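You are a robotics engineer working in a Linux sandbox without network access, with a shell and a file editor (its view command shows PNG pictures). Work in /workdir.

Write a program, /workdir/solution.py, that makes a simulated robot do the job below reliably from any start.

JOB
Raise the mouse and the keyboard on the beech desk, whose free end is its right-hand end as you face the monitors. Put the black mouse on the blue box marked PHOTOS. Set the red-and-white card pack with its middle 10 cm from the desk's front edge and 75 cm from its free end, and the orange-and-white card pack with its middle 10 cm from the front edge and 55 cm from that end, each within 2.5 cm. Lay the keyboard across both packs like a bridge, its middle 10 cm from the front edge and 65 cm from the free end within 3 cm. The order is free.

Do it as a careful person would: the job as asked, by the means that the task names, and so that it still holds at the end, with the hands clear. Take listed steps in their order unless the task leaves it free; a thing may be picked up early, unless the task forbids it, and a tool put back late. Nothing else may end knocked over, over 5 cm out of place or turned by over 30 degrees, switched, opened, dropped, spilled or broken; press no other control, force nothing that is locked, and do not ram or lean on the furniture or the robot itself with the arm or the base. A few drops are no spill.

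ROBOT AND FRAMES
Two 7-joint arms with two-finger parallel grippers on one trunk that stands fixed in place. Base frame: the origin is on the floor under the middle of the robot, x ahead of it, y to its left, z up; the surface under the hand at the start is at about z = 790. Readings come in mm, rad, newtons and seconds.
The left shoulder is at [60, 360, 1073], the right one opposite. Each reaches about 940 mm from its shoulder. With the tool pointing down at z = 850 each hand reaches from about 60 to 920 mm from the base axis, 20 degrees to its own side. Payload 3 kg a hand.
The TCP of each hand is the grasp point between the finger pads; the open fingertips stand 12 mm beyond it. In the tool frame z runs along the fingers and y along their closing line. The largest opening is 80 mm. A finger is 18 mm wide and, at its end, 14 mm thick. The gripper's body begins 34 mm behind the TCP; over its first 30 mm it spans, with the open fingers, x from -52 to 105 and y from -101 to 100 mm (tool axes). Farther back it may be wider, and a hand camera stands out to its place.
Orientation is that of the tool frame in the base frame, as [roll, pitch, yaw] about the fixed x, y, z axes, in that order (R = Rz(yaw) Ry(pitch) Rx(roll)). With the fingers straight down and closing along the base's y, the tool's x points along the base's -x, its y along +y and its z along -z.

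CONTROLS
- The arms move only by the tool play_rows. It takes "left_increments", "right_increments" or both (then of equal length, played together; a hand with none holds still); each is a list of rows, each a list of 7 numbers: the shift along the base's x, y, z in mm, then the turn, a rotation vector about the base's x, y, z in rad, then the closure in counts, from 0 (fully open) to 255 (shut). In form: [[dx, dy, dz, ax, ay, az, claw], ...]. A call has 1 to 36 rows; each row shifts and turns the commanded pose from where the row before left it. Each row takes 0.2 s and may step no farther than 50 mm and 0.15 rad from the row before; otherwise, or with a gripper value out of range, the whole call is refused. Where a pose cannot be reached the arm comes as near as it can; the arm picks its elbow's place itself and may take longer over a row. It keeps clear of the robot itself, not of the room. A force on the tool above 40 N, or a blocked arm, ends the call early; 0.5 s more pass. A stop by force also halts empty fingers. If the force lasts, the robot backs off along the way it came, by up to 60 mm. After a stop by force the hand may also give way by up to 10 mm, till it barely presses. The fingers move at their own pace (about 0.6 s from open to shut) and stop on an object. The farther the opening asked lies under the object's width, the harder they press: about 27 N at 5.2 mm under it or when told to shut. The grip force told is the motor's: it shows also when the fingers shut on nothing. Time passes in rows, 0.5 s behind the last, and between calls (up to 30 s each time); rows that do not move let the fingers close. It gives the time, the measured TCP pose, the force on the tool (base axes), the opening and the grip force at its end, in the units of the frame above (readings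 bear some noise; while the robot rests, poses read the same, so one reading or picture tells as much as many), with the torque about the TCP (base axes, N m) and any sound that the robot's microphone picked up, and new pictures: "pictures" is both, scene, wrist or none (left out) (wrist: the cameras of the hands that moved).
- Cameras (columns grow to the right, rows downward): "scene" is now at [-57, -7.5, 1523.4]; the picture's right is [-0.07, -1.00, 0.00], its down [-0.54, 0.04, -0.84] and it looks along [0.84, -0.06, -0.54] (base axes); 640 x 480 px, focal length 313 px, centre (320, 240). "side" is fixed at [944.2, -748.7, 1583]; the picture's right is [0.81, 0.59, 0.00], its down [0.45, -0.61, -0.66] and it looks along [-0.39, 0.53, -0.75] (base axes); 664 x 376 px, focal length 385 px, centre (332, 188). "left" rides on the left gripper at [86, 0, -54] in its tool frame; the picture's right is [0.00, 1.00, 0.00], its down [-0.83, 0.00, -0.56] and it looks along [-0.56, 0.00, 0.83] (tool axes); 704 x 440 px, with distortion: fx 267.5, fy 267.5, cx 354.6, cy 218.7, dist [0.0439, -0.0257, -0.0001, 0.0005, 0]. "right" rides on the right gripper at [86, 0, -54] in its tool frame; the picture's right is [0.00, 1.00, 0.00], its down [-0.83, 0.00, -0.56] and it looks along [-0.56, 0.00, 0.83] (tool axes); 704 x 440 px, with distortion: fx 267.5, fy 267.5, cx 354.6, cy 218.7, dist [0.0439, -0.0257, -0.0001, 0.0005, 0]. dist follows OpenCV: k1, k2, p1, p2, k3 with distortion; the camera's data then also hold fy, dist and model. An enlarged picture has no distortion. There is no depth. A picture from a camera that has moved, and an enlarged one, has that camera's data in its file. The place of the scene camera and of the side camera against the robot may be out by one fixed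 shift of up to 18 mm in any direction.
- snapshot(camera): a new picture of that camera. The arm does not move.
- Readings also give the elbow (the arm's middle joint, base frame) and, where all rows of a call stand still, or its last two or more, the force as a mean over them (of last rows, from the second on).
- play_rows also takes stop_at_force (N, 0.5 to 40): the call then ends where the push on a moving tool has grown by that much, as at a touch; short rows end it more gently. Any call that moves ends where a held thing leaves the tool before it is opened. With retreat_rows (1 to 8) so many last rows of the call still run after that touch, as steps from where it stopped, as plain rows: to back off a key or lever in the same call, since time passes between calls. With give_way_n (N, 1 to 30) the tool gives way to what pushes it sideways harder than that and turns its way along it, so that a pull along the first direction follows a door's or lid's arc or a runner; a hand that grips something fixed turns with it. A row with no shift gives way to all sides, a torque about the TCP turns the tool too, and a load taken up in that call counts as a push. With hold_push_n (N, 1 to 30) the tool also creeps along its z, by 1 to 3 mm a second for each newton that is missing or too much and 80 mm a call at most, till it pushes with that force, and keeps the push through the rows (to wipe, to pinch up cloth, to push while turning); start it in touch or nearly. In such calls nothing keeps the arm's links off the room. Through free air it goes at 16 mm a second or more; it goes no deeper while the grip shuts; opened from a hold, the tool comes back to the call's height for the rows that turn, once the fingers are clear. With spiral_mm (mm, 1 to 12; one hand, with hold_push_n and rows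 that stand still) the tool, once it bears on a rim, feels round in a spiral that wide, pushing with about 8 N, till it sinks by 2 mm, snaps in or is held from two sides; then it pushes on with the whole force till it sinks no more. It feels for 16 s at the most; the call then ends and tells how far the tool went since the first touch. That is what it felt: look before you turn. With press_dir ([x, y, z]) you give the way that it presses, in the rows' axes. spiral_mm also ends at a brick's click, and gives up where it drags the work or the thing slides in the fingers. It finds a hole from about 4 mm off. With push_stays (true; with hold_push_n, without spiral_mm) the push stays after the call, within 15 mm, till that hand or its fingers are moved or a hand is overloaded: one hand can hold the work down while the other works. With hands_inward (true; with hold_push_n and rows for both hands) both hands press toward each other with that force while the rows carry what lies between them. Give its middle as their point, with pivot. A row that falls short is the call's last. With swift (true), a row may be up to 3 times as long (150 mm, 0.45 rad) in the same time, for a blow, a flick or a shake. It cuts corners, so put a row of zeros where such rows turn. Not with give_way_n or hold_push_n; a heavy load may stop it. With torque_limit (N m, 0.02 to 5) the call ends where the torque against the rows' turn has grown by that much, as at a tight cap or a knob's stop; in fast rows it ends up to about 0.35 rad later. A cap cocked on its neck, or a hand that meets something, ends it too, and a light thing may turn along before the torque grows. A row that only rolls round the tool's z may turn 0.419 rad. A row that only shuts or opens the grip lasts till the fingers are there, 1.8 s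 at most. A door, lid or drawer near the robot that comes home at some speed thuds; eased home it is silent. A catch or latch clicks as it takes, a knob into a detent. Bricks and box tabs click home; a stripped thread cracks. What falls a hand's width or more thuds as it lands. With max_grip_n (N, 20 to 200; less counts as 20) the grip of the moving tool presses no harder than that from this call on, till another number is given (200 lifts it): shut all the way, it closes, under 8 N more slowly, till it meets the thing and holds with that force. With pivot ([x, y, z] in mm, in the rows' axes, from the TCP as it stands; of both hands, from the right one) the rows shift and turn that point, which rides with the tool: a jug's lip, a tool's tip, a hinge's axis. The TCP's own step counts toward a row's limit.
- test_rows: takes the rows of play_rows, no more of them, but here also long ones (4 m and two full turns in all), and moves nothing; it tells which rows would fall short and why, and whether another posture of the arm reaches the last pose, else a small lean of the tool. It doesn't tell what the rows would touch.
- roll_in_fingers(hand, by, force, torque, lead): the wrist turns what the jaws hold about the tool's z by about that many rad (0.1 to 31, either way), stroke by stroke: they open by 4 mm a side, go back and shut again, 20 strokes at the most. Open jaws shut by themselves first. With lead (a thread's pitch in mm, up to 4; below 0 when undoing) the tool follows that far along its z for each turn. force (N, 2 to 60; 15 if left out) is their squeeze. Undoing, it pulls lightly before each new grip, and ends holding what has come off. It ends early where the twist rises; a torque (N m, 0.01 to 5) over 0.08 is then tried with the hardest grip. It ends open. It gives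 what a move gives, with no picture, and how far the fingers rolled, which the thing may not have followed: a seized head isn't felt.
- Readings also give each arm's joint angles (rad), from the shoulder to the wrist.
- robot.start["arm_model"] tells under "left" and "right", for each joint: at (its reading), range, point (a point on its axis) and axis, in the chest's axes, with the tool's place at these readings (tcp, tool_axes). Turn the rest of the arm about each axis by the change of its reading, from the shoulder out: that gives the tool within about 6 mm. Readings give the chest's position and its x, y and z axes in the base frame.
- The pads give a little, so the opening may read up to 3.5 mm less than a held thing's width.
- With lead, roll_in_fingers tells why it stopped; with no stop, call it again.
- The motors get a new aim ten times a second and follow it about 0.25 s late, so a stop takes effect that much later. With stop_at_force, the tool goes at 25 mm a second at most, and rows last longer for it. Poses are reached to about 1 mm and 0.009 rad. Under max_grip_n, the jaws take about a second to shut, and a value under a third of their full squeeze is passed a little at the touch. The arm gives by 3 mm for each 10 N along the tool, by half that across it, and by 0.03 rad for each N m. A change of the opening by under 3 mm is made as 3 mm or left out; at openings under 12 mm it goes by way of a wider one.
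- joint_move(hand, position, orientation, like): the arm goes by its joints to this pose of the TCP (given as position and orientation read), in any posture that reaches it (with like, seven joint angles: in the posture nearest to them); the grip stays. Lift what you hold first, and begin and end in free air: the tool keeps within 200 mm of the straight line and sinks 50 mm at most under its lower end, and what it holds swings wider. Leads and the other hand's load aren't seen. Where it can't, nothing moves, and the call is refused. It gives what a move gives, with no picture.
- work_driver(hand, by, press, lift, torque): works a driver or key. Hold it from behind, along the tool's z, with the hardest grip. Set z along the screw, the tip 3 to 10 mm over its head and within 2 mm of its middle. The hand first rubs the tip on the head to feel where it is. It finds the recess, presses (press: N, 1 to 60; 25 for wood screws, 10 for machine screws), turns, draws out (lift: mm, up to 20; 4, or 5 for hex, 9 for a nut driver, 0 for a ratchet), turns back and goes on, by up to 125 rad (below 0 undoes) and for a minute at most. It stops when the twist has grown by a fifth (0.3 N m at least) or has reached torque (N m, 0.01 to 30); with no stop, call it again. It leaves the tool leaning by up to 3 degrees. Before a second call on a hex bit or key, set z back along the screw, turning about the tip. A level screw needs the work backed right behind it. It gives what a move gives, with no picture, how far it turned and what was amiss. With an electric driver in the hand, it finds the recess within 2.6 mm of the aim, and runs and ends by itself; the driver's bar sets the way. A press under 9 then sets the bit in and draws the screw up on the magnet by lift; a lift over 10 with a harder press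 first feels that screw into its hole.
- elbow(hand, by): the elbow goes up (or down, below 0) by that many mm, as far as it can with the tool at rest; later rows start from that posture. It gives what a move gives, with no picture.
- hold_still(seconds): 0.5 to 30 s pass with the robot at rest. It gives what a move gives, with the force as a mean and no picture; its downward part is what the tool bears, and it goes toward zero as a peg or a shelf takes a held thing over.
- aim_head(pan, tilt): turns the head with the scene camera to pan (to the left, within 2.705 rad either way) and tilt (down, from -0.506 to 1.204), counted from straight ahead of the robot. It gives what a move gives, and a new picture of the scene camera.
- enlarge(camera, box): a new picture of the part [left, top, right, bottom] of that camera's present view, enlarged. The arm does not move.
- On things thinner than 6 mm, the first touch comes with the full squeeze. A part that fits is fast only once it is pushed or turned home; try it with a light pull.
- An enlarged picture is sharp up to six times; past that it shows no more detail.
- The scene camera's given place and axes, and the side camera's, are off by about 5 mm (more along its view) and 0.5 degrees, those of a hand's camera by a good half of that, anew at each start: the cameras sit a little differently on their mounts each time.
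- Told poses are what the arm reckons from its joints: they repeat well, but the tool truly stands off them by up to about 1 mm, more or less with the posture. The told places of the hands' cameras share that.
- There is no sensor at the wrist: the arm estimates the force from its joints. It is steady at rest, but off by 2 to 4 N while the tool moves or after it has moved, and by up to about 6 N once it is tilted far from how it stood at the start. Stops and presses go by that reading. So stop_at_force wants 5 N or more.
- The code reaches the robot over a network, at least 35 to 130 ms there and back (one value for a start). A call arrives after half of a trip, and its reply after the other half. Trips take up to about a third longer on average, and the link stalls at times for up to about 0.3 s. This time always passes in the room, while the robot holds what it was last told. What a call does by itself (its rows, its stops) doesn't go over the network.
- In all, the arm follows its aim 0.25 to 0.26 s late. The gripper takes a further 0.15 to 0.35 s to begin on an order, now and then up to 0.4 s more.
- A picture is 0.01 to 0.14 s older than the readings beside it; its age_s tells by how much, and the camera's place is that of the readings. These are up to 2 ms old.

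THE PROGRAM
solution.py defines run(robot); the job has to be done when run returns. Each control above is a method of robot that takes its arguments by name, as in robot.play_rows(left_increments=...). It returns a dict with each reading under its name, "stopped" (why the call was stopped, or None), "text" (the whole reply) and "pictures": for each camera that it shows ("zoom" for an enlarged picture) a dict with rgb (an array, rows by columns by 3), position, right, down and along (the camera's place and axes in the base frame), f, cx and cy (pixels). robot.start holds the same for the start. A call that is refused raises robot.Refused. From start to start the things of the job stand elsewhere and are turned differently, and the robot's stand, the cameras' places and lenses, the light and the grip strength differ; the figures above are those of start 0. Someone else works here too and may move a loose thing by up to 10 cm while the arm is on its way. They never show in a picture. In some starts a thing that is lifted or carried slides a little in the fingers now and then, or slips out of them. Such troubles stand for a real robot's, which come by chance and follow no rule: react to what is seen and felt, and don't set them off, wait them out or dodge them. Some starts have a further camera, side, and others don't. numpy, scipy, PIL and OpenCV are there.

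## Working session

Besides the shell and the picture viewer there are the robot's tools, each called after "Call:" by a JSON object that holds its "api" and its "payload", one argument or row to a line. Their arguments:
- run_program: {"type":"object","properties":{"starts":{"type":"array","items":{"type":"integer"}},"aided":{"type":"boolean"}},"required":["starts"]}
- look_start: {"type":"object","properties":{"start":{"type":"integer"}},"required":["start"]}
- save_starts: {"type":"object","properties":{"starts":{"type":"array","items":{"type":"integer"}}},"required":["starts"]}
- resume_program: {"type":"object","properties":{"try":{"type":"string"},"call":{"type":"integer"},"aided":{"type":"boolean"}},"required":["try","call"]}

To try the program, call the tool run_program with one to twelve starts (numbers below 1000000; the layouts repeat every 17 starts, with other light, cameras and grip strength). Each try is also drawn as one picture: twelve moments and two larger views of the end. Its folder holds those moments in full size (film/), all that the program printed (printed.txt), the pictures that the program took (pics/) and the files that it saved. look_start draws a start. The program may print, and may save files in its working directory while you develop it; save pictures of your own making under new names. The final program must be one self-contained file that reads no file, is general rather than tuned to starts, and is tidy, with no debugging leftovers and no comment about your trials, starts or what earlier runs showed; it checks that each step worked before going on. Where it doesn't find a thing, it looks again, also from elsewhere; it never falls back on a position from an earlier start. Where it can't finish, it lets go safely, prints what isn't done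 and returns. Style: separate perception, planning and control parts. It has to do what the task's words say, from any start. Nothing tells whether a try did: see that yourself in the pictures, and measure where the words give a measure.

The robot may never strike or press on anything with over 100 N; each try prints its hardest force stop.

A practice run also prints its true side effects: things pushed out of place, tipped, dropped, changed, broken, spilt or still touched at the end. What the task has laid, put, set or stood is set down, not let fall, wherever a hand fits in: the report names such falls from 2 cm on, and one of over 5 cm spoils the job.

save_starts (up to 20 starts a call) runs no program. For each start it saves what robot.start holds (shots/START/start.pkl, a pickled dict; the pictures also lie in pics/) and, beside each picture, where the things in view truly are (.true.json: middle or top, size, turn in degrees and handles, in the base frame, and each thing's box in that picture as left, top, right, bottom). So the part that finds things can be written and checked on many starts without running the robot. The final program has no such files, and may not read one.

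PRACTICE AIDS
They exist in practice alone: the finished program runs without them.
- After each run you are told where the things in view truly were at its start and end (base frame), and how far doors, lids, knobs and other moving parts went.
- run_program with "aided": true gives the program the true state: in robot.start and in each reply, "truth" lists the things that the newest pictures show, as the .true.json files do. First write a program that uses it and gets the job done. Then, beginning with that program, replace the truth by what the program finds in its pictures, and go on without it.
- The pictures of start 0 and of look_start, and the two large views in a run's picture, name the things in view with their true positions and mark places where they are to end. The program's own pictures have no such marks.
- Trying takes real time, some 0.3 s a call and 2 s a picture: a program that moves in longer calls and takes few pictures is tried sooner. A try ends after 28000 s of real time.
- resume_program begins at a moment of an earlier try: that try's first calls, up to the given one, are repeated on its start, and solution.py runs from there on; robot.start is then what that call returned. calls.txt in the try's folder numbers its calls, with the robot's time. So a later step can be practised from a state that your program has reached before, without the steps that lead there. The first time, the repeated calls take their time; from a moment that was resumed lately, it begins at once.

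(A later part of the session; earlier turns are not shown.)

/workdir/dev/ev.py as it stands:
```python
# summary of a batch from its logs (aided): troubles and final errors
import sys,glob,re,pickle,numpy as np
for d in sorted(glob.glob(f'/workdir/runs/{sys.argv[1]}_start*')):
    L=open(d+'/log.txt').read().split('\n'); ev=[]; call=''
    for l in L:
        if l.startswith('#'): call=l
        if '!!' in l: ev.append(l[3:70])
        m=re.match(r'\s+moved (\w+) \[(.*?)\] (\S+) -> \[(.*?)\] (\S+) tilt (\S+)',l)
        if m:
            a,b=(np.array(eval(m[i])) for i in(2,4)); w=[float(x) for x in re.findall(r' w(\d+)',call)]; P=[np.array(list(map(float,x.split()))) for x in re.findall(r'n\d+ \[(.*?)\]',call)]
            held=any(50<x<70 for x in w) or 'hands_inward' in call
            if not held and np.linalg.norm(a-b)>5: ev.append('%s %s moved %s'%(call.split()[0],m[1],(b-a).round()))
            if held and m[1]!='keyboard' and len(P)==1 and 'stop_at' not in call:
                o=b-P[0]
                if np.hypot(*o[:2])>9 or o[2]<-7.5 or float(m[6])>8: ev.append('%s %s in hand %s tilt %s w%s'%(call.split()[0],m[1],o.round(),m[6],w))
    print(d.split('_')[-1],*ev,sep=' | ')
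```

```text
truly, parts that move: keyboard space key slides from 0 (shut) to 2 (open) mm: -0 at the start, -0 to -0 on the way, -0 at the end; keyboard key v slides from 0 (shut) to 2 (open) mm: -0 at the start, -0 to -0 on the way, -0 at the end; keyboard key c slides from 0 (shut) to 2 (open) mm: -0 at the start, -0 to -0 on the way, -0 at the end; keyboard minus key slides from 0 (shut) to 2 (open) mm: -0 at the start, -0 to -0 on the way, -0 at the end; keyboard key b slides from 0 (shut) to 2 (open) mm: -0 at the start, -0 to -0 on the way, -0 at the end; keyboard key x slides from 0 (shut) to 2 (open) mm: -0 at the start, -0 to -0 on the way, -0 at the end; keyboard key n slides from 0 (shut) to 2 (open) mm: -0 at the start, -0 to -0 on the way, -0 at the end; keyboard key y slides from 0 (shut) to 2 (open) mm: -0 at the start, -0 to -0 on the way, -0 at the end
Done: the mouse and the keyboard are raised.

start 136: the program ran to its end; ended at 155 s after 67 calls; force stops 0; side effects: none; picture: runs/017_start136/film.png
truly, at the start (base frame, mm): computer mouse middle [858.0, -234.0, 810.0], turned 87.0 degrees; photo box middle [653.0, -513.0, 810.0], turned 115.0 degrees; flash card pack middle [651.0, 331.0, 801.0], turned 0.0 degrees; beech desk top [910.0, 220.0, 790.0], turned -90.0 degrees; flash card pack middle [650.0, -210.0, 801.0], turned 0.0 degrees; keyboard middle [820.0, 40.0, 803.0], turned -90.0 degrees; keyboard key y middle [803.0, 214.0, 817.0], slid to -0.0 (shut 0.0, open 2.0); keyboard key x middle [803.0, 195.0, 818.0], slid to -0.0 (shut 0.0, open 2.0); keyboard space key middle [777.0, 130.0, 818.0], slid to -0.0 (shut 0.0, open 2.0); keyboard key c middle [803.0, 175.0, 818.0], slid to -0.0 (shut 0.0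, open 2.0); keyboard key v middle [803.0, 156.0, 818.0], slid to -0.0 (shut 0.0, open 2.0); keyboard key a middle [825.0, 221.0, 817.0], slid to -0.0 (shut 0.0, open 2.0); keyboard key s middle [825.0, 202.0, 817.0], slid to -0.0 (shut 0.0, open 2.0); keyboard key b middle [803.0, 136.0, 818.0], slid to -0.0 (shut 0.0, open 2.0); keyboard key d middle [825.0, 182.0, 818.0], slid to -0.0 (shut 0.0, open 2.0); keyboard key f middle [825.0, 163.0, 818.0], slid to -0.0 (shut 0.0, open 2.0)
truly, at the end (base frame, mm): computer mouse middle [648.0, -510.0, 850.0], turned -153.0 degrees; photo box middle [653.0, -513.0, 810.0], turned 115.0 degrees; flash card pack middle [660.0, 138.0, 801.0], turned 0.0 degrees; beech desk top [910.0, 220.0, 790.0], turned -90.0 degrees; flash card pack middle [659.0, -60.0, 801.0], turned 0.0 degrees; keyboard middle [660.0, 37.0, 823.0], turned -90.0 degrees; keyboard key y middle [642.0, 211.0, 839.0], slid to -0.0 (shut 0.0, open 2.0); keyboard key a middle [664.0, 218.0, 839.0], slid to -0.0 (shut 0.0, open 2.0); keyboard key q middle [687.0, 225.0, 839.0], slid to -0.0 (shut 0.0, open 2.0); keyboard key x middle [642.0, 192.0, 839.0], slid to -0.0 (shut 0.0, open 2.0); keyboard key s middle [664.0, 199.0, 839.0], slid to -0.0 (shut 0.0, open 2.0); keyboard key w middle [687.0, 206.0, 839.0], slid to -0.0 (shut 0.0, open 2.0); keyboard key one middle [709.0, 233.0, 839.0], slid to -0.0 (shut 0.0, open 2.0); keyboard key d middle [664.0, 179.0, 839.0], slid to -0.0 (shut 0.0, open 2.0); keyboard key c middle [642.0, 172.0, 839.0], slid to -0.0 (shut 0.0, open 2.0); keyboard key two middle [709.0, 213.0, 839.0], slid to -0.0 (shut 0.0, open 2.0)
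truly, parts that move: keyboard key y slides from 0 (shut) to 2 (open) mm: -0 at the start, -0 to -0 on the way, -0 at the end; keyboard key x slides from 0 (shut) to 2 (open) mm: -0 at the start, -0 to -0 on the way, -0 at the end; keyboard space key slides from 0 (shut) to 2 (open) mm: -0 at the start, -0 to -0 on the way, -0 at the end; keyboard key c slides from 0 (shut) to 2 (open) mm: -0 at the start, -0 to -0 on the way, -0 at the end; keyboard key v slides from 0 (shut) to 2 (open) mm: -0 at the start, -0 to -0 on the way, -0 at the end; keyboard key a slides from 0 (shut) to 2 (open) mm: -0 at the start, -0 to -0 on the way, -0 at the end; keyboard key s slides from 0 (shut) to 2 (open) mm: -0 at the start, -0 to -0 on the way, -0 at the end; keyboard key b slides from 0 (shut) to 2 (open) mm: -0 at the start, -0 to -0 on the way, -0 at the end
Done: the mouse and the keyboard are raised.

start 137: the program ran to its end; ended at 149 s after 66 calls; force stops 0; side effects: none; picture: runs/017_start137/film.png
truly, at the start (base frame, mm): computer mouse middle [830.0, -285.0, 810.0], turned -100.0 degrees; photo box middle [613.0, -362.0, 810.0], turned -178.0 degrees; flash card pack middle [620.0, 290.0, 801.0], turned 0.0 degrees; beech desk top [860.0, 170.0, 790.0], turned -90.0 degrees; flash card pack middle [600.0, -260.0, 801.0], turned 0.0 degrees; keyboard middle [770.0, -10.0, 803.0], turned -90.0 degrees; keyboard space key middle [727.0, 80.0, 818.0], slid to -0.0 (shut 0.0, open 2.0); keyboard key c middle [753.0, 125.0, 818.0], slid to -0.0 (shut 0.0, open 2.0); keyboard key x middle [753.0, 145.0, 818.0], slid to -0.0 (shut 0.0, open 2.0); keyboard key v middle [753.0, 106.0, 818.0], slid to -0.0 (shut 0.0, open 2.0);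 keyboard key y middle [753.0, 164.0, 817.0], slid to -0.0 (shut 0.0, open 2.0); keyboard key b middle [753.0, 86.0, 818.0], slid to -0.0 (shut 0.0, open 2.0); keyboard key n middle [753.0, 67.0, 818.0], slid to -0.0 (shut 0.0, open 2.0); keyboard key m middle [753.0, 47.0, 818.0], slid to -0.0 (shut 0.0, open 2.0); keyboard key d middle [775.0, 132.0, 818.0], slid to -0.0 (shut 0.0, open 2.0); keyboard key f middle [775.0, 113.0, 818.0], slid to -0.0 (shut 0.0, open 2.0)
truly, at the end (base frame, mm): computer mouse middle [608.0, -362.0, 850.0], turned -89.0 degrees; photo box middle [613.0, -362.0, 810.0], turned -178.0 degrees; flash card pack middle [608.0, 88.0, 801.0], turned 0.0 degrees; beech desk top [860.0, 170.0, 790.0], turned -90.0 degrees; flash card pack middle [608.0, -111.0, 801.0], turned 0.0 degrees; keyboard middle [608.0, -12.0, 823.0], turned -90.0 degrees; keyboard key y middle [591.0, 163.0, 839.0], slid to -0.0 (shut 0.0, open 2.0); keyboard key a middle [614.0, 169.0, 839.0], slid to -0.0 (shut 0.0, open 2.0); keyboard key q middle [637.0, 176.0, 839.0], slid to -0.0 (shut 0.0, open 2.0); keyboard key x middle [591.0, 143.0, 839.0], slid to -0.0 (shut 0.0, open 2.0); keyboard key s middle [614.0, 150.0, 839.0], slid to -0.0 (shut 0.0, open 2.0); keyboard key w middle [636.0, 157.0, 839.0], slid to -0.0 (shut 0.0, open 2.0); keyboard key one middle [659.0, 183.0, 839.0], slid to -0.0 (shut 0.0, open 2.0); keyboard key d middle [614.0, 130.0, 839.0], slid to -0.0 (shut 0.0, open 2.0); keyboard key c middle [591.0, 124.0, 839.0], slid to -0.0 (shut 0.0, open 2.0); keyboard key two middle [659.0, 164.0, 839.0], slid to -0.0 (shut 0.0, open 2.0)
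truly, parts that move: keyboard space key slides from 0 (shut) to 2 (open) mm: -0 at the start, -0 to -0 on the way, -0 at the end; keyboard key c slides from 0 (shut) to 2 (open) mm: -0 at the start, -0 to -0 on the way, -0 at the end; keyboard key x slides from 0 (shut) to 2 (open) mm: -0 at the start, -0 to -0 on the way, -0 at the end; keyboard key v slides from 0 (shut) to 2 (open) mm: -0 at the start, -0 to -0 on the way, -0 at the end; keyboard key y slides from 0 (shut) to 2 (open) mm: -0 at the start, -0 to -0 on the way, -0 at the end; keyboard key b slides from 0 (shut) to 2 (open) mm: -0 at the start, -0 to -0 on the way, -0 at the end; keyboard key n slides from 0 (shut) to 2 (open) mm: -0 at the start, -0 to -0 on the way, -0 at the end; keyboard key m slides from 0 (shut) to 2 (open) mm: -0 at the start, -0 to -0 on the way, -0 at the end
Done: the mouse and the keyboard are raised.

start 138: the program ran to its end; ended at 115 s after 45 calls; force stops 0; side effects: none; picture: runs/017_start138/film.png
truly, at the start (base frame, mm): computer mouse middle [880.0, -285.0, 810.0], turned -100.0 degrees; photo box middle [647.0, -450.0, 810.0], turned -92.0 degrees; flash card pack middle [680.0, 304.0, 801.0], turned 0.0 degrees; beech desk top [910.0, 170.0, 790.0], turned -90.0 degrees; flash card pack middle [655.0, -241.0, 801.0], turned 0.0 degrees; keyboard middle [820.0, -10.0, 803.0], turned -90.0 degrees; keyboard space key middle [777.0, 80.0, 818.0], slid to -0.0 (shut 0.0, open 2.0); keyboard key y middle [803.0, 164.0, 817.0], slid to -0.0 (shut 0.0, open 2.0); keyboard key x middle [803.0, 145.0, 818.0], slid to -0.0 (shut 0.0, open 2.0); keyboard key c middle [803.0, 125.0, 818.0], slid to -0.0 (shut 0.0, open 2.0);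 keyboard key v middle [803.0, 106.0, 818.0], slid to -0.0 (shut 0.0, open 2.0); keyboard key b middle [803.0, 86.0, 818.0], slid to -0.0 (shut 0.0, open 2.0); keyboard key n middle [803.0, 67.0, 818.0], slid to -0.0 (shut 0.0, open 2.0); keyboard key a middle [825.0, 171.0, 817.0], slid to -0.0 (shut 0.0, open 2.0); keyboard key s middle [825.0, 152.0, 817.0], slid to -0.0 (shut 0.0, open 2.0); keyboard key d middle [825.0, 132.0, 818.0], slid to -0.0 (shut 0.0, open 2.0)
truly, at the end (base frame, mm): computer mouse middle [649.0, -454.0, 850.0], turned -2.0 degrees; photo box middle [647.0, -450.0, 810.0], turned -92.0 degrees; flash card pack middle [659.0, 91.0, 801.0], turned 0.0 degrees; beech desk top [910.0, 170.0, 790.0], turned -90.0 degrees; flash card pack middle [661.0, -114.0, 801.0], turned 1.0 degrees; keyboard middle [656.0, -9.0, 823.0], turned -91.0 degrees; keyboard key y middle [641.0, 165.0, 839.0], slid to -0.0 (shut 0.0, open 2.0); keyboard key a middle [663.0, 172.0, 839.0], slid to -0.0 (shut 0.0, open 2.0); keyboard key q middle [686.0, 179.0, 839.0], slid to -0.0 (shut 0.0, open 2.0); keyboard key x middle [641.0, 146.0, 839.0], slid to -0.0 (shut 0.0, open 2.0); keyboard key s middle [663.0, 152.0, 839.0], slid to -0.0 (shut 0.0, open 2.0); keyboard key w middle [686.0, 159.0, 839.0], slid to -0.0 (shut 0.0, open 2.0); keyboard key one middle [709.0, 185.0, 839.0], slid to -0.0 (shut 0.0, open 2.0); keyboard key d middle [663.0, 133.0, 839.0], slid to -0.0 (shut 0.0, open 2.0); keyboard key c middle [640.0, 126.0, 839.0], slid to -0.0 (shut 0.0, open 2.0); keyboard key two middle [708.0, 166.0, 839.0], slid to -0.0 (shut 0.0, open 2.0)
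truly, parts that move: keyboard space key slides from 0 (shut) to 2 (open) mm: -0 at the start, -0 to -0 on the way, -0 at the end; keyboard key y slides from 0 (shut) to 2 (open) mm: -0 at the start, -0 to -0 on the way, -0 at the end; keyboard key x slides from 0 (shut) to 2 (open) mm: -0 at the start, -0 to -0 on the way, -0 at the end; keyboard key c slides from 0 (shut) to 2 (open) mm: -0 at the start, -0 to -0 on the way, -0 at the end; keyboard key v slides from 0 (shut) to 2 (open) mm: -0 at the start, -0 to -0 on the way, -0 at the end; keyboard key b slides from 0 (shut) to 2 (open) mm: -0 at the start, -0 to -0 on the way, -0 at the end; keyboard key n slides from 0 (shut) to 2 (open) mm: -0 at the start, -0 to -0 on the way, -0 at the end; keyboard key a slides from 0 (shut) to 2 (open) mm: -0 at the start, -0 to -0 on the way, -0 at the end
Done: the mouse and the keyboard are raised.

start 139: the program ran to its end; ended at 108 s after 45 calls; force stops 0; side effects: none; picture: runs/017_start139/film.png
truly, at the start (base frame, mm): computer mouse middle [830.0, -185.0, 810.0], turned -100.0 degrees; photo box middle [654.0, -344.0, 810.0], turned -49.0 degrees; flash card pack middle [620.0, 390.0, 801.0], turned 0.0 degrees; beech desk top [860.0, 270.0, 790.0], turned -90.0 degrees; flash card pack middle [635.0, -158.0, 801.0], turned 0.0 degrees; keyboard middle [770.0, 90.0, 803.0], turned -90.0 degrees; keyboard space key middle [727.0, 180.0, 818.0], slid to -0.0 (shut 0.0, open 2.0); keyboard key y middle [753.0, 264.0, 817.0], slid to -0.0 (shut 0.0, open 2.0); keyboard key x middle [753.0, 245.0, 818.0], slid to -0.0 (shut 0.0, open 2.0); keyboard key c middle [753.0, 225.0, 818.0], slid to -0.0 (shut 0.0, open 2.0);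 keyboard key v middle [753.0, 206.0, 818.0], slid to -0.0 (shut 0.0, open 2.0); keyboard key b middle [753.0, 186.0, 818.0], slid to -0.0 (shut 0.0, open 2.0); keyboard minus key middle [736.0, -85.0, 820.0], slid to -0.0 (shut 0.0, open 2.0); keyboard key a middle [775.0, 271.0, 817.0], slid to -0.0 (shut 0.0, open 2.0); keyboard key s middle [775.0, 252.0, 817.0], slid to -0.0 (shut 0.0, open 2.0); keyboard key d middle [775.0, 232.0, 818.0], slid to -0.0 (shut 0.0, open 2.0)
truly, at the end (base frame, mm): computer mouse middle [653.0, -341.0, 850.0], turned -137.0 degrees; photo box middle [654.0, -344.0, 810.0], turned -49.0 degrees; flash card pack middle [612.0, 187.0, 801.0], turned 0.0 degrees; beech desk top [860.0, 270.0, 790.0], turned -90.0 degrees; flash card pack middle [611.0, -19.0, 801.0], turned 0.0 degrees; keyboard middle [609.0, 85.0, 823.0], turned -91.0 degrees; keyboard key y middle [594.0, 259.0, 839.0], slid to -0.0 (shut 0.0, open 2.0); keyboard key a middle [617.0, 266.0, 839.0], slid to -0.0 (shut 0.0, open 2.0); keyboard key q middle [639.0, 273.0, 839.0], slid to -0.0 (shut 0.0, open 2.0); keyboard key x middle [594.0, 240.0, 839.0], slid to -0.0 (shut 0.0, open 2.0); keyboard key s middle [616.0, 247.0, 839.0], slid to -0.0 (shut 0.0, open 2.0); keyboard key w middle [639.0, 253.0, 839.0], slid to -0.0 (shut 0.0, open 2.0); keyboard key one middle [662.0, 279.0, 839.0], slid to -0.0 (shut 0.0, open 2.0); keyboard key d middle [616.0, 227.0, 839.0], slid to -0.0 (shut 0.0, open 2.0); keyboard key c middle [593.0, 220.0, 839.0], slid to -0.0 (shut 0.0, open 2.0); keyboard key two middle [662.0, 260.0, 839.0], slid to -0.0 (shut 0.0, open 2.0)
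truly, parts that move: keyboard space key slides from 0 (shut) to 2 (open) mm: -0 at the start, -0 to -0 on the way, -0 at the end; keyboard key y slides from 0 (shut) to 2 (open) mm: -0 at the start, -0 to -0 on the way, -0 at the end; keyboard key x slides from 0 (shut) to 2 (open) mm: -0 at the start, -0 to -0 on the way, -0 at the end; keyboard key c slides from 0 (shut) to 2 (open) mm: -0 at the start, -0 to -0 on the way, -0 at the end; keyboard key v slides from 0 (shut) to 2 (open) mm: -0 at the start, -0 to -0 on the way, -0 at the end; keyboard key b slides from 0 (shut) to 2 (open) mm: -0 at the start, -0 to -0 on the way, -0 at the end; keyboard minus key slides from 0 (shut) to 2 (open) mm: -0 at the start, -0 to -0 on the way, -0 at the end; keyboard key a slides from 0 (shut) to 2 (open) mm: -0 at the start, -0 to -0 on the way, -0 at the end
Done: the mouse and the keyboard are raised.

start 140: the program ran to its end; ended at 129 s after 56 calls; force stops 0; side effects: none; picture: runs/017_start140/film.png
truly, at the start (base frame, mm): computer mouse middle [830.0, -285.0, 810.0], turned -100.0 degrees; photo box middle [653.0, -572.0, 810.0], turned -87.0 degrees; flash card pack middle [629.0, 309.0, 801.0], turned 0.0 degrees; beech desk top [860.0, 170.0, 790.0], turned -90.0 degrees; flash card pack middle [616.0, -274.0, 801.0], turned 0.0 degrees; keyboard middle [770.0, -10.0, 803.0], turned -90.0 degrees; keyboard space key middle [727.0, 80.0, 818.0], slid to -0.0 (shut 0.0, open 2.0); keyboard minus key middle [736.0, -185.0, 820.0], slid to -0.0 (shut 0.0, open 2.0); keyboard key b middle [753.0, 86.0, 818.0], slid to -0.0 (shut 0.0, open 2.0); keyboard key v middle [753.0, 106.0, 818.0], slid to -0.0 (shut 0.0, open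 2.0); keyboard key n middle [753.0, 67.0, 818.0], slid to -0.0 (shut 0.0, open 2.0); keyboard key c middle [753.0, 125.0, 818.0], slid to -0.0 (shut 0.0, open 2.0); keyboard key m middle [753.0, 47.0, 818.0], slid to -0.0 (shut 0.0, open 2.0); keyboard key x middle [753.0, 145.0, 818.0], slid to -0.0 (shut 0.0, open 2.0); keyboard key y middle [753.0, 164.0, 817.0], slid to -0.0 (shut 0.0, open 2.0); keyboard right key middle [764.0, -185.0, 820.0], slid to -0.0 (shut 0.0, open 2.0)
truly, at the end (base frame, mm): computer mouse middle [655.0, -576.0, 850.0], turned 3.0 degrees; photo box middle [653.0, -572.0, 810.0], turned -87.0 degrees; flash card pack middle [609.0, 86.0, 801.0], turned 0.0 degrees; beech desk top [860.0, 170.0, 790.0], turned -90.0 degrees; flash card pack middle [610.0, -115.0, 801.0], turned 1.0 degrees; keyboard middle [608.0, -12.0, 823.0], turned -90.0 degrees; keyboard key y middle [591.0, 162.0, 839.0], slid to -0.0 (shut 0.0, open 2.0); keyboard key a middle [613.0, 169.0, 839.0], slid to -0.0 (shut 0.0, open 2.0); keyboard key q middle [636.0, 176.0, 839.0], slid to -0.0 (shut 0.0, open 2.0); keyboard key x middle [591.0, 142.0, 839.0], slid to -0.0 (shut 0.0, open 2.0); keyboard key s middle [613.0, 149.0, 839.0], slid to -0.0 (shut 0.0, open 2.0); keyboard key w middle [636.0, 156.0, 839.0], slid to -0.0 (shut 0.0, open 2.0); keyboard key one middle [659.0, 183.0, 839.0], slid to -0.0 (shut 0.0, open 2.0); keyboard key d middle [613.0, 130.0, 839.0], slid to -0.0 (shut 0.0, open 2.0); keyboard key c middle [591.0, 123.0, 839.0], slid to -0.0 (shut 0.0, open 2.0); keyboard key two middle [658.0, 163.0, 839.0], slid to -0.0 (shut 0.0, open 2.0)
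truly, parts that move: keyboard space key slides from 0 (shut) to 2 (open) mm: -0 at the start, -0 to -0 on the way, -0 at the end; keyboard minus key slides from 0 (shut) to 2 (open) mm: -0 at the start, -0 to -0 on the way, -0 at the end; keyboard key b slides from 0 (shut) to 2 (open) mm: -0 at the start, -0 to -0 on the way, -0 at the end; keyboard key v slides from 0 (shut) to 2 (open) mm: -0 at the start, -0 to -0 on the way, -0 at the end; keyboard key n slides from 0 (shut) to 2 (open) mm: -0 at the start, -0 to -0 on the way, -0 at the end; keyboard key c slides from 0 (shut) to 2 (open) mm: -0 at the start, -0 to -0 on the way, -0 at the end; keyboard key m slides from 0 (shut) to 2 (open) mm: -0 at the start, -0 to -0 on the way, -0 at the end; keyboard key x slides from 0 (shut) to 2 (open) mm: -0 at the start, -0 to -0 on the way, -0 at the end
Done: the mouse and the keyboard are raised.
```

```bash
cd /workdir; python dev/ev.py 017; wc -l dev/src/*.py; cat dev/build.sh
```

```text
start129
start130 | #16 red moved [-27. -51.   0.] | #17 red moved [-4. -6.  0.]
start131
start132 | #6 orange moved [-53. -22.   0.] | #7 orange moved [-29. -12.   0.] | #35 mouse in hand [ -1. -10.  -4.] tilt 0 w[65.0]
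start133 | #29 mouse in hand [-9.  7. -4.] tilt 0 w[64.0]
start134 | #6 orange moved [ -3. -44.   0.] | #7 orange moved [ -1. -17.   0.]
start135
start136 | #9 orange in hand [  0. -11. -16.] tilt 0 w[63.0] | #30 red in hand [ -1.  13. -16.] tilt 0 w[63.0]
start137 | #19 red in hand [  0.  15. -16.] tilt 0 w[63.0]
start138
start139
start140 | #9 orange in hand [ -0. -19. -17.] tilt 0 w[63.0]
  168 dev/src/a_head.py
  340 dev/src/b_perc.py
  218 dev/src/c_plan.py
  407 dev/src/d_ctrl.py
 1133 total
#!/bin/bash
cd /workdir/dev; cat src/*.py > sol.py
if [ "$1" = dev ]; then cat sol.py devlog.py > ../solution.py; elif [ "$1" = final ]; then cp sol.py ../solution.py; fi
```

```bash
cd /workdir; cat dev/src/a_head.py dev/src/b_perc.py
```

```text
"""Raise the mouse onto the PHOTOS box and the keyboard onto the two card packs.

The robot surveys the desk with both hand cameras, picks the next thing that is not yet in its
place, moves it and surveys again, until everything is in place. Packs and mouse are gripped
with one hand; the keyboard is clamped end to end between the backs of both hands' fingers.

Lengths are in mm, angles in rad and forces in N; places are in the robot's base frame.
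"""
import math
from collections import Counter
from dataclasses import dataclass, replace
from itertools import product

import cv2
import numpy as np
from scipy.spatial.transform import Rotation

DESK_Z = 790.0
FINGERTIP = 12          # beyond the tool's place
HANDS = ("left", "right")
SIDE = {"left": 1, "right": -1}


class Setback(Exception):
    """A step did not go as planned."""


# ---------------------------------------------------------------------------------------------
# Geometry and the things of the job
# ---------------------------------------------------------------------------------------------

def turn(axis, angle):
    return Rotation.from_euler(axis, angle).as_matrix()


def nearest_turn(angle, target):
    """The angle nearest to target that differs from the given one by half turns."""
    return target + (angle - target + math.pi / 2) % math.pi - math.pi / 2


def lattice(xs, ys, zs):
    return np.array(list(product(xs, ys, zs)), float)


def block(length, width, low, high):
    return lattice((-length / 2, length / 2), (-width / 2, width / 2), (low, high))


def egg(length, width, height):
    around, up = np.meshgrid(np.linspace(0, 2 * math.pi, 48), np.linspace(-1.5, 1.5, 25))
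    ball = np.stack([np.cos(around) * np.cos(up), np.sin(around) * np.cos(up), np.sin(up) + 1], -1)
    return ball.reshape(-1, 3) * [length / 2, width / 2, height / 2]


@dataclass(frozen=True, eq=False)
class Kind:
    """A kind of thing. Its own x runs along its length, its z up from its underside."""
    name: str
    length: float
    width: float
    height: float
    colours: tuple      # of the part whose outline shows best
    shape: np.ndarray   # points that span that part


ORANGE = Kind("orange-and-white pack", 95, 65, 22, ("white",), block(67, 51, 21.9, 22))
RED = Kind("red-and-white pack", 95, 65, 22, ("red", "white"), block(95, 65, 0, 22))
BOX = Kind("PHOTOS box", 130, 80, 40, ("blue",), block(130, 80, 0, 40))
MOUSE = Kind("mouse", 112, 66, 40, ("black",), egg(112, 66, 40))
KEYBOARD = Kind("keyboard", 430, 135, 24, ("slate",), block(428, 133, 15, 23))
PACKS = (ORANGE, RED)
KEY_TOP = 37


@dataclass(frozen=True)
class Thing:
    """A thing at a place: its middle, the way of its length and the height of its underside."""
    kind: Kind
    x: float
    y: float
    yaw: float
    base: float = DESK_Z

    @property
    def xy(self):
        return np.array([self.x, self.y])

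    @property
    def top(self):
        return self.base + self.kind.height

    @property
    def raised(self):
        return self.base > DESK_Z + 1

    def to_base(self, points):
        return np.asarray(points, float) @ turn("z", self.yaw).T + [self.x, self.y, self.base]

    def to_own(self, points):
        return (np.asarray(points, float) - [self.x, self.y, self.base]) @ turn("z", self.yaw)

    def distance(self, other):
        return float(np.linalg.norm(self.xy - other.xy))

    def change(self, other):
        """How far its ends lie from those of the same thing at another place."""
        swing = abs(nearest_turn(other.yaw - self.yaw, 0)) * self.kind.length / 2
        return max(self.distance(other), swing)

    def covers(self, xy, margin=0.0):
        u, v, _ = self.to_own([*xy, 0])
        return abs(u) < self.kind.length / 2 + margin and abs(v) < self.kind.width / 2 + margin


@dataclass(frozen=True)
class Desk:
    """The desk's corner between its front edge and its free end, and the way into its depth."""
    x: float
    y: float
    yaw: float

    def point(self, depth, along):
        """The place so far from the front edge and so far from the free end."""
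        return turn("z", self.yaw)[:2, :2] @ [depth, along] + [self.x, self.y]

    def measure(self, xy):
        return (np.asarray(xy, float) - [self.x, self.y]) @ turn("z", self.yaw)[:2, :2]

    def agrees(self, other):
        return all(np.linalg.norm(self.point(0, along) - other.point(0, along)) < 16 for along in (0, 750))


@dataclass(frozen=True, eq=False)
class Pose:
    """A place and the axes of a tool."""
    position: np.ndarray
    axes: np.ndarray

    def to_base(self, points):
        return np.asarray(points, float) @ self.axes.T + self.position

    def shifted(self, shift):
        return Pose(self.position + shift, self.axes)

    def lifted(self, height):
        return self.shifted([0, 0, height])

    def backed(self, distance):
        return self.shifted(-distance * self.axes[:, 2])


def pointing_down(yaw=0.0, lean=0.0, roll=0.0):
    """Tool axes with the camera behind the fingers; lean tips them ahead, roll to the left."""
    return turn("z", yaw) @ turn("y", -lean) @ turn("x", roll) @ np.diag([-1.0, 1.0, -1.0])


def finger_points(opening, side):
    """The edges of one finger in tool axes."""
    profile = ((0, 12), (14, 12), (16, 0), (20, -12), (25, -25), (28, -36), (0, -36))
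    return np.array([[x, side * (opening / 2 + y), z] for x in (-9, 0, 9) for y, z in profile])


def hand_points(opening):
    """The surfaces of a hand that face its work, in tool axes."""
    return np.vstack([finger_points(opening, -1), finger_points(opening, 1),
                      lattice((-20, 0, 20), np.linspace(-101, 101, 15), (-36,)),
                      lattice((-52, 40, 60, 80, 95, 110), (-18, 0, 18), (-50,))])


# ---------------------------------------------------------------------------------------------
# Perception
# ---------------------------------------------------------------------------------------------

CELL = 3.0
EDGE_ROUNDING = 7.0
LEAST_MERIT = {ORANGE: 0.2, RED: 0.25, BOX: 0.2, MOUSE: 0.36, KEYBOARD: 0.4}
LEAST_SUPPORT = {ORANGE: 0.75, RED: 0.55, BOX: 0.45, MOUSE: 0.62, KEYBOARD: 0.5}


def ramp(value, width):
    return np.clip(0.5 + value / width, 0, 1)


def filled(mask):
    """The patches of a mask, grown a little and filled out to their convex hulls."""
    grown = cv2.dilate(mask.astype(np.uint8), np.ones((9, 9), np.uint8))
    for rim in cv2.findContours(grown, cv2.RETR_EXTERNAL, cv2.CHAIN_APPROX_SIMPLE)[0]:
        cv2.fillConvexPoly(grown, cv2.convexHull(rim), 1)
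    return grown


def colour_maps(rgb):
    """How much each pixel has of each colour (0 to 1), judged against the wood in the picture."""
    logs = np.log(cv2.GaussianBlur(rgb.astype(np.float32), (0, 0), 0.8) + 10)
    reddish, yellowish = logs[..., 0] - logs[..., 1], logs[..., 1] - logs[..., 2]
    light = logs.max(-1)
    wood = (reddish > 0.15) & (yellowish > reddish + 0.03) & (yellowish < 0.7) & (light > 4.3)
    if wood.mean() < 0.01:
        wood = np.ones_like(wood)
    reddish, yellowish, light = (c - np.median(c[wood]) for c in (reddish, yellowish, light))
    pale = ramp(-yellowish - 0.22, 0.2)
    red = ramp(reddish - yellowish - 0.55, 0.4) * pale
    blue = ramp(-reddish - yellowish - 1.15, 0.4)
    orange = ramp(reddish - 0.55 * yellowish - 0.075, 0.07) * (1 - pale)
    grey = pale * (1 - red) * (1 - blue)
    box = pale * filled(blue > 0.4)
    glare = ramp(light - 0.05, 0.15) * (1 - box)
    return {"red": red, "orange": orange, "blue": box,
            "white": grey * ramp(light + 0.5, 0.4),
            "black": np.maximum(grey * ramp(-light - 0.1, 0.6), ramp(-light - 1.3, 0.4) * (1 - blue)),
            "slate": grey * ramp(0.05 - light, 0.4),
            "dark": ramp(-light - 0.75, 1.1) * (1 - blue),
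            "wood": np.maximum((1 - pale) * ramp(light + 0.6, 0.5), glare) * (1 - orange)}


class View:
    """One picture with its camera."""

    def __init__(self, picture, shift=0.0):
        self.axes = np.array([picture["right"], picture["down"], picture["along"]], float)
        self.position = np.array(picture["position"], float) + shift * self.axes[0]
        self.focus = np.array([picture["f"], picture.get("fy", picture["f"])], float)
        self.centre = np.array([picture["cx"], picture["cy"]], float)
        self.distortion = np.array(picture.get("dist", np.zeros(5)), float)
        self.maps = colour_maps(picture["rgb"])
        self.clear = np.zeros(picture["rgb"].shape[:2], np.float32)
        self.clear[3:-3, 3:-3] = 1

    def directions(self, points):
        """Places in an ideal picture of focal length 1."""
        local = (np.asarray(points, float) - self.position) @ self.axes.T
        return local[..., :2] / np.maximum(local[..., 2:], 1e-3 * np.abs(local).sum(-1, keepdims=True))

    def project(self, points):
        ideal = np.clip(self.directions(points), -2, 2)
        x, y = ideal[..., 0], ideal[..., 1]
        k1, k2, p1, p2, k3 = self.distortion
        r2 = np.minimum(x * x + y * y, 2.8)
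        gain = 1 + r2 * (k1 + r2 * (k2 + r2 * k3))
        bent = np.stack([x * gain + 2 * p1 * x * y + p2 * (r2 + 2 * x * x),
                         y * gain + 2 * p2 * x * y + p1 * (r2 + 2 * y * y)], -1)
        return bent * self.focus + self.centre

    def covered_by(self, points, margin):
        """The pixels that a convex body covers, and so many more all round."""
        mask = np.zeros(self.clear.shape, np.uint8)
        rim = np.round(self.project(outline(self, points)[0])).astype(np.int32)
        cv2.fillPoly(mask, [rim], 1)
        cv2.polylines(mask, [rim], True, 1, 2 * margin + 1)
        return mask > 0

    def hide(self, points):
        self.clear[self.covered_by(points, 8)] = 0

    def mix(self, colours):
        return np.minimum(sum(self.maps[colour] for colour in colours), 1)

    @staticmethod
    def sample(image, pixels):
        pixels = pixels.astype(np.float32)
        return cv2.remap(image, pixels[..., 0], pixels[..., 1], cv2.INTER_LINEAR)


class TopView:
    """Colours on a level plane, merged from several views; nearer cameras count more."""

    def __init__(self, views, low, high, z):
        self.low = np.asarray(low, float)
        x, y = np.meshgrid(*(np.arange(a, b, CELL) for a, b in zip(low, high)), indexing="ij")
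        self.points = np.stack([x, y, np.full_like(x, z)], -1)
        self.looks = []
        for view in views:
            pixels = view.project(self.points)
            nearness = (300 / np.linalg.norm(self.points - view.position, axis=-1)) ** 6
            self.looks.append((view, pixels, (view.sample(view.clear, pixels) > 0.99) * nearness))
        self.weight = sum(weight for _, _, weight in self.looks)
        self.seen = self.weight > 1e-4

    def colour(self, colours, unseen=0.0):
        total = sum(view.sample(view.mix(colours), pixels) * weight for view, pixels, weight in self.looks)
        return np.where(self.seen, total / np.maximum(self.weight, 1e-9), unseen).astype(np.float32)


def pattern(kind, yaw):
    """The patches of a thing seen from above: (colours, whether they belong there, mask)."""
    reach = math.ceil((math.hypot(kind.length, kind.width) / 2 + 25) / CELL)
    x, y = np.meshgrid(*[np.arange(-reach, reach + 1) * CELL] * 2, indexing="ij")
    u, v = x * math.cos(yaw) + y * math.sin(yaw), y * math.cos(yaw) - x * math.sin(yaw)

    def within(grow):
        a, b = u / (kind.length / 2 + grow), v / (kind.width / 2 + grow)
        return np.hypot(a, b) < 1 if kind is MOUSE else np.maximum(abs(a), abs(b)) < 1

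    if kind is ORANGE:
        label = (abs(u) < 33) & (abs(v) < 25)
        return [(("orange",), True, within(0) & ~label), (("white",), True, label),
                (("white",), False, within(0) & ~label)]
    if kind is RED:
        band = within(0) & (v > kind.width / 2 - 17)
        return [(("red",), True, band), (("white",), True, within(0) & ~band),
                (("red", "white"), False, within(12) & ~within(0))]
    colours = ("blue",) if kind is BOX else ("black",)
    return [(colours, True, within(0)), (colours, False, within(20) & ~within(4))]


def likely_places(kind, views, base, low, high, count=3):
    """The best few matches of a thing's pattern between two corners, with their scores."""
    margin = math.hypot(kind.length, kind.width) / 2 + 25
    levels = {MOUSE: (0.5,), BOX: (0.1, 1.0), KEYBOARD: (0.3, 1.0)}.get(kind, (1.0,))
    slices = [TopView(views, np.subtract(low, margin), np.add(high, margin), base + level * kind.height)
              for level in levels]
    top = slices[-1]
    layers = [np.mean([cut.colour(colours, unseen=0.0) for cut in slices], 0) if wanted else
              1 - np.min([cut.colour(colours, unseen=0.4) for cut in slices], 0)
              for colours, wanted, _ in pattern(kind, 0)]
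    yaws = np.radians(np.arange(0, 360 if kind is RED else 180, 4 if kind is KEYBOARD else 10))
    scores = np.ones((len(yaws),) + top.seen.shape, np.float32)
    for score, yaw in zip(scores, yaws):
        for layer, (_, _, mask) in zip(layers, pattern(kind, yaw)):
            score *= cv2.filter2D(layer, -1, mask.astype(np.float32) / np.float32(mask.sum()))
    places = top.points[..., :2]
    best = scores.max(0) * np.all((places >= low) & (places <= high), -1) * top.seen
    found = []
    for _ in range(count):
        cell = np.unravel_index(best.argmax(), best.shape)
        if best[cell] < 0.1 or (found and best[cell] < 0.6 * found[0][1]):
            break
        found.append((Thing(kind, *places[cell], yaws[scores[:, cell[0], cell[1]].argmax()], base), best[cell]))
        best = best * (np.linalg.norm(places - places[cell], axis=-1) > kind.width * 0.7)
    return found


def outline(view, points, count=120):
    """Evenly spread points on the outline of a convex body, and a small step along it at each."""
    ring = points[cv2.convexHull(view.directions(points).astype(np.float32), returnPoints=False)[:, 0]]
    ring = np.vstack([ring, ring[:1]])
    run = np.r_[0, np.cumsum(np.linalg.norm(np.diff(ring, axis=0), axis=1))]
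    at = (np.arange(count) + 0.5) / count * run[-1]
    spot, ahead = (np.stack([np.interp(s, run, ring[:, i]) for i in range(3)], -1) for s in (at, at + 0.5))
    return spot, ahead


def edge_offsets(view, inside, spot, ahead, search):
    """For outline points: the outward normal in the picture, the pixels per mm, the mm to the
    nearby edge, that edge's contrast, and whether the point is in view."""
    pixels = view.project(spot)
    way = view.project(ahead) - pixels
    normal = np.stack([way[:, 1], -way[:, 0]], -1) / np.maximum(np.linalg.norm(way, axis=1), 1e-9)[:, None]
    scale = view.focus[0] / np.maximum((spot - view.position) @ view.axes[2], 50)
    steps = np.arange(-30, 31)
    offsets = steps * np.maximum(0.5 / scale, 0.5)[:, None]
    probes = pixels[:, None] + (offsets * scale[:, None])[..., None] * normal[:, None]
    clear = view.sample(view.clear, probes) > 0.99
    visible = clear[:, np.abs(steps) <= 6].all(1)
    fall = cv2.filter2D(view.sample(inside, probes), -1, np.float32([[1] * 6 + [0] + [-1] * 6]) / 6)
    fall *= clear & (np.abs(offsets) <= search)
    pick = np.arange(len(spot)), (fall * (1 - 0.3 * np.abs(offsets) / search)).argmax(1)
    return normal, scale, offsets[pick], fall[pick] * visible, visible


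def compare_outline(thing, view, inside, search):
    """For each outline point: how it moves outward with the thing's own x, y and turn, the mm to
    the edge seen, that edge's contrast, how much the point counts, and whether it is in view."""
    spot, ahead = outline(view, thing.to_base(thing.kind.shape))
    normal, scale, offset, contrast, visible = edge_offsets(view, inside, spot, ahead, search)
    along, across, up = turn("z", thing.yaw).T
    swing = np.cross(up, spot - [thing.x, thing.y, 0]) / (thing.kind.length / 2)
    motion = np.stack([((view.project(spot + step) - view.project(spot)) * normal).sum(1) / scale
                       for step in (along, across, swing)], -1)
    nearness = (300 / np.linalg.norm(spot - view.position, axis=1)) ** 4
    return motion, offset, contrast, nearness, visible


def fit_outline(thing, views):
    """Shift and turn a thing till its outline lies on the edges in the pictures.

    Gives the thing, and the share of its ends or of its sides (the lesser) that edges bear out.
    """
    insides = [view.mix(thing.kind.colours) for view in views]
    for search in (14, 10, 7, 5, 5, 5):
        motion, offset, contrast, nearness, visible = map(np.concatenate, zip(
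            *(compare_outline(thing, view, inside, search) for view, inside in zip(views, insides))))
        weight = nearness * np.maximum(contrast - 0.15, 0)
        step = np.zeros(3)
        for _ in range(4):
            trust = weight / (weight.sum() + 1e-9) / (1 + (2 * (offset - motion @ step) / search) ** 2)
            step = np.linalg.solve((motion.T * trust) @ motion + 0.002 * np.eye(3), (motion.T * trust) @ offset)
        x, y, _ = thing.to_base([step[0], step[1], 0])
        thing = replace(thing, x=x, y=y, yaw=thing.yaw + step[2] / (thing.kind.length / 2))
    facing = motion[:, :2].T ** 2 / ((motion[:, :2] ** 2).sum(1) + 1e-9) * nearness
    borne = ramp(contrast - 0.3, 0.2) * ramp(4 - np.abs(offset), 2)
    return thing, float(np.min(facing @ borne / (facing @ np.where(visible, 1, 0.1) + 1e-9)))


def loneness(thing, views, known):
    """The share of the dark patch round a thing that is its own: little for a cup of the headphones."""
    view = min(views, key=lambda view: np.linalg.norm(view.position[:2] - thing.xy))
    dark = view.maps["dark"] > 0.4
    for other in known:
        dark &= ~view.covered_by(other.to_base(block(other.kind.length + 24, other.kind.width + 24, 0, 40)), 2)
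    body = view.covered_by(thing.to_base(thing.kind.shape), 1)
    labels = cv2.connectedComponents((dark | body).astype(np.uint8))[1]
    return body.sum() / max((labels == labels[body].max(initial=1)).sum(), 1)


def find(kind, views, low, high, base=DESK_Z, known=()):
    """The thing of this kind whose middle lies between two corners, or None."""
    best, best_merit = None, LEAST_MERIT[kind]
    for guess, score in likely_places(kind, views, base, low, high):
        thing, support = fit_outline(guess, views)
        merit = score * support
        if kind is MOUSE and not thing.raised:
            merit *= max(loneness(thing, views, known), 0.5)
        if merit > best_merit:
            best, best_merit = thing, merit
    return best


def find_near(thing, views, known=(), reach=130):
    return find(thing.kind, views, thing.xy - reach, thing.xy + reach, thing.base, known)


def follow(thing, views):
    """The thing as the pictures show it, if it is still about where it was; else None."""
    seen, support = fit_outline(thing, views)
    return seen if support >= LEAST_SUPPORT[thing.kind] else None


def camera_shift(pictures):
    """How far a hand's camera sits to the right of its told place: the fingers mirror about the tool."""
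    edges = []
    for picture in pictures:
        grey = cv2.GaussianBlur(np.log(picture["rgb"].astype(np.float32).mean(-1) + 30), (0, 0), 1.0)
        edges.append(np.sqrt(np.abs(cv2.Sobel(grey, -1, 1, 0))))
    fixed = np.min(edges, 0)
    fixed -= cv2.blur(fixed, (15, 1))
    f, cx, cy = (pictures[0][key] for key in ("f", "cx", "cy"))
    aside, rows = np.meshgrid(np.arange(0.3 * f, 0.72 * f), np.arange(cy + 0.28 * f, cy + 0.56 * f))

    def strip(middle, side):
        return View.sample(fixed, np.stack([middle + side * aside, rows], -1))

    offsets = np.arange(-20, 20.1, 0.5)
    likeness = [(strip(cx + offset, -1) * strip(cx + offset, 1)).sum() for offset in offsets]
    finger_depth = 95
    return -offsets[np.argmax(likeness)] / f * finger_depth


def find_desk(views):
    """The desk's corner, from the long rising edge of its wood and from where that edge ends."""
    top = TopView(views, (250, -1100), (1000, 700), DESK_Z)
    wood, laden = (top.colour(colours, unseen=np.nan) for colours in (("wood",), ("wood", "blue")))
    depths, alongs = np.arange(280, 800, 1.5), np.arange(-1050, 650, CELL)

    def turned(layer, yaw):
        grid = np.stack(np.meshgrid(depths, alongs, indexing="ij"), -1) @ turn("z", yaw)[:2, :2].T
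        cells = ((grid - top.low) / CELL).astype(np.float32)
        return cv2.remap(layer, cells[..., 1], cells[..., 0], cv2.INTER_LINEAR, borderValue=np.nan)

    def rise(image, axis, span):
        steps = sum(np.roll(image, -k, axis) - np.roll(image, k, axis) for k in range(1, span + 1))
        return np.nan_to_num(steps / span)

    def straightness(yaw):
        return rise(turned(wood, yaw), 0, 3).sum(1).max()

    yaw = max(np.radians(np.arange(-20, 21)), key=straightness)
    yaw = max(yaw + np.radians(np.arange(-0.8, 0.9, 0.2)), key=straightness)
    image = turned(wood, yaw)
    row = rise(image, 0, 3).sum(1).argmax()
    covered = np.nan_to_num(turned(laden, yaw))
    edge = covered[row + 3:row + 20].mean(0) - covered[row - 16:row - 10].mean(0)
    ending = np.cumsum((edge - 0.3)[::-1])[::-1].argmax()
    steps = np.sort(rise(image[row + 5:row + 130], 1, 3), 0)
    across = steps[len(steps) // 2:].mean(0) * (np.abs(alongs - alongs[ending]) < 40)
    if edge[ending:].sum() * CELL < 400 or across.max() < 0.3:
        return None
    x, y, _ = turn("z", yaw) @ [depths[row], alongs[across.argmax()] - EDGE_ROUNDING, 0]
    return Desk(x, y, yaw)


def find_mouse_on(box, views):
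    """The box and the mouse on it, if the views show the two about where the box is said to be."""
    mouse = box and find_near(Thing(MOUSE, box.x, box.y, 0, box.top), views, reach=60)
    if not mouse or not box.covers(mouse.xy):
        return None
    for view in views:
        view.hide(mouse.to_base(MOUSE.shape))
    box = follow(box, views)
    return box and {BOX: box, MOUSE: mouse}


def find_things(views, desk, before):
    """All things of the job that the views show; before tells where they were seen or put last."""
    area = np.array([desk.point(depth, along) for depth in (0, 440) for along in (0, 1250)])
    low, high = area.min(0), area.max(0)
    keyboard, box = (find(kind, views, low, high) for kind in (KEYBOARD, BOX))
    things = {KEYBOARD: keyboard, BOX: box}
    for kind in PACKS:
        hidden = keyboard and kind in before and keyboard.covers(before[kind].xy)
        things[kind] = before[kind] if hidden else find(kind, views, low, high)
    if keyboard and all(things[kind] and keyboard.covers(things[kind].xy) for kind in PACKS):
        things[KEYBOARD] = find_near(replace(keyboard, base=things[RED].top), views, reach=40)
    known = [thing for thing in things.values() if thing]
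    things.update(find_mouse_on(before.get(BOX), views) or find_mouse_on(box, views)
                  or {MOUSE: find(MOUSE, views, low, high, known=known)})
    return {kind: thing for kind, thing in things.items() if thing}
```

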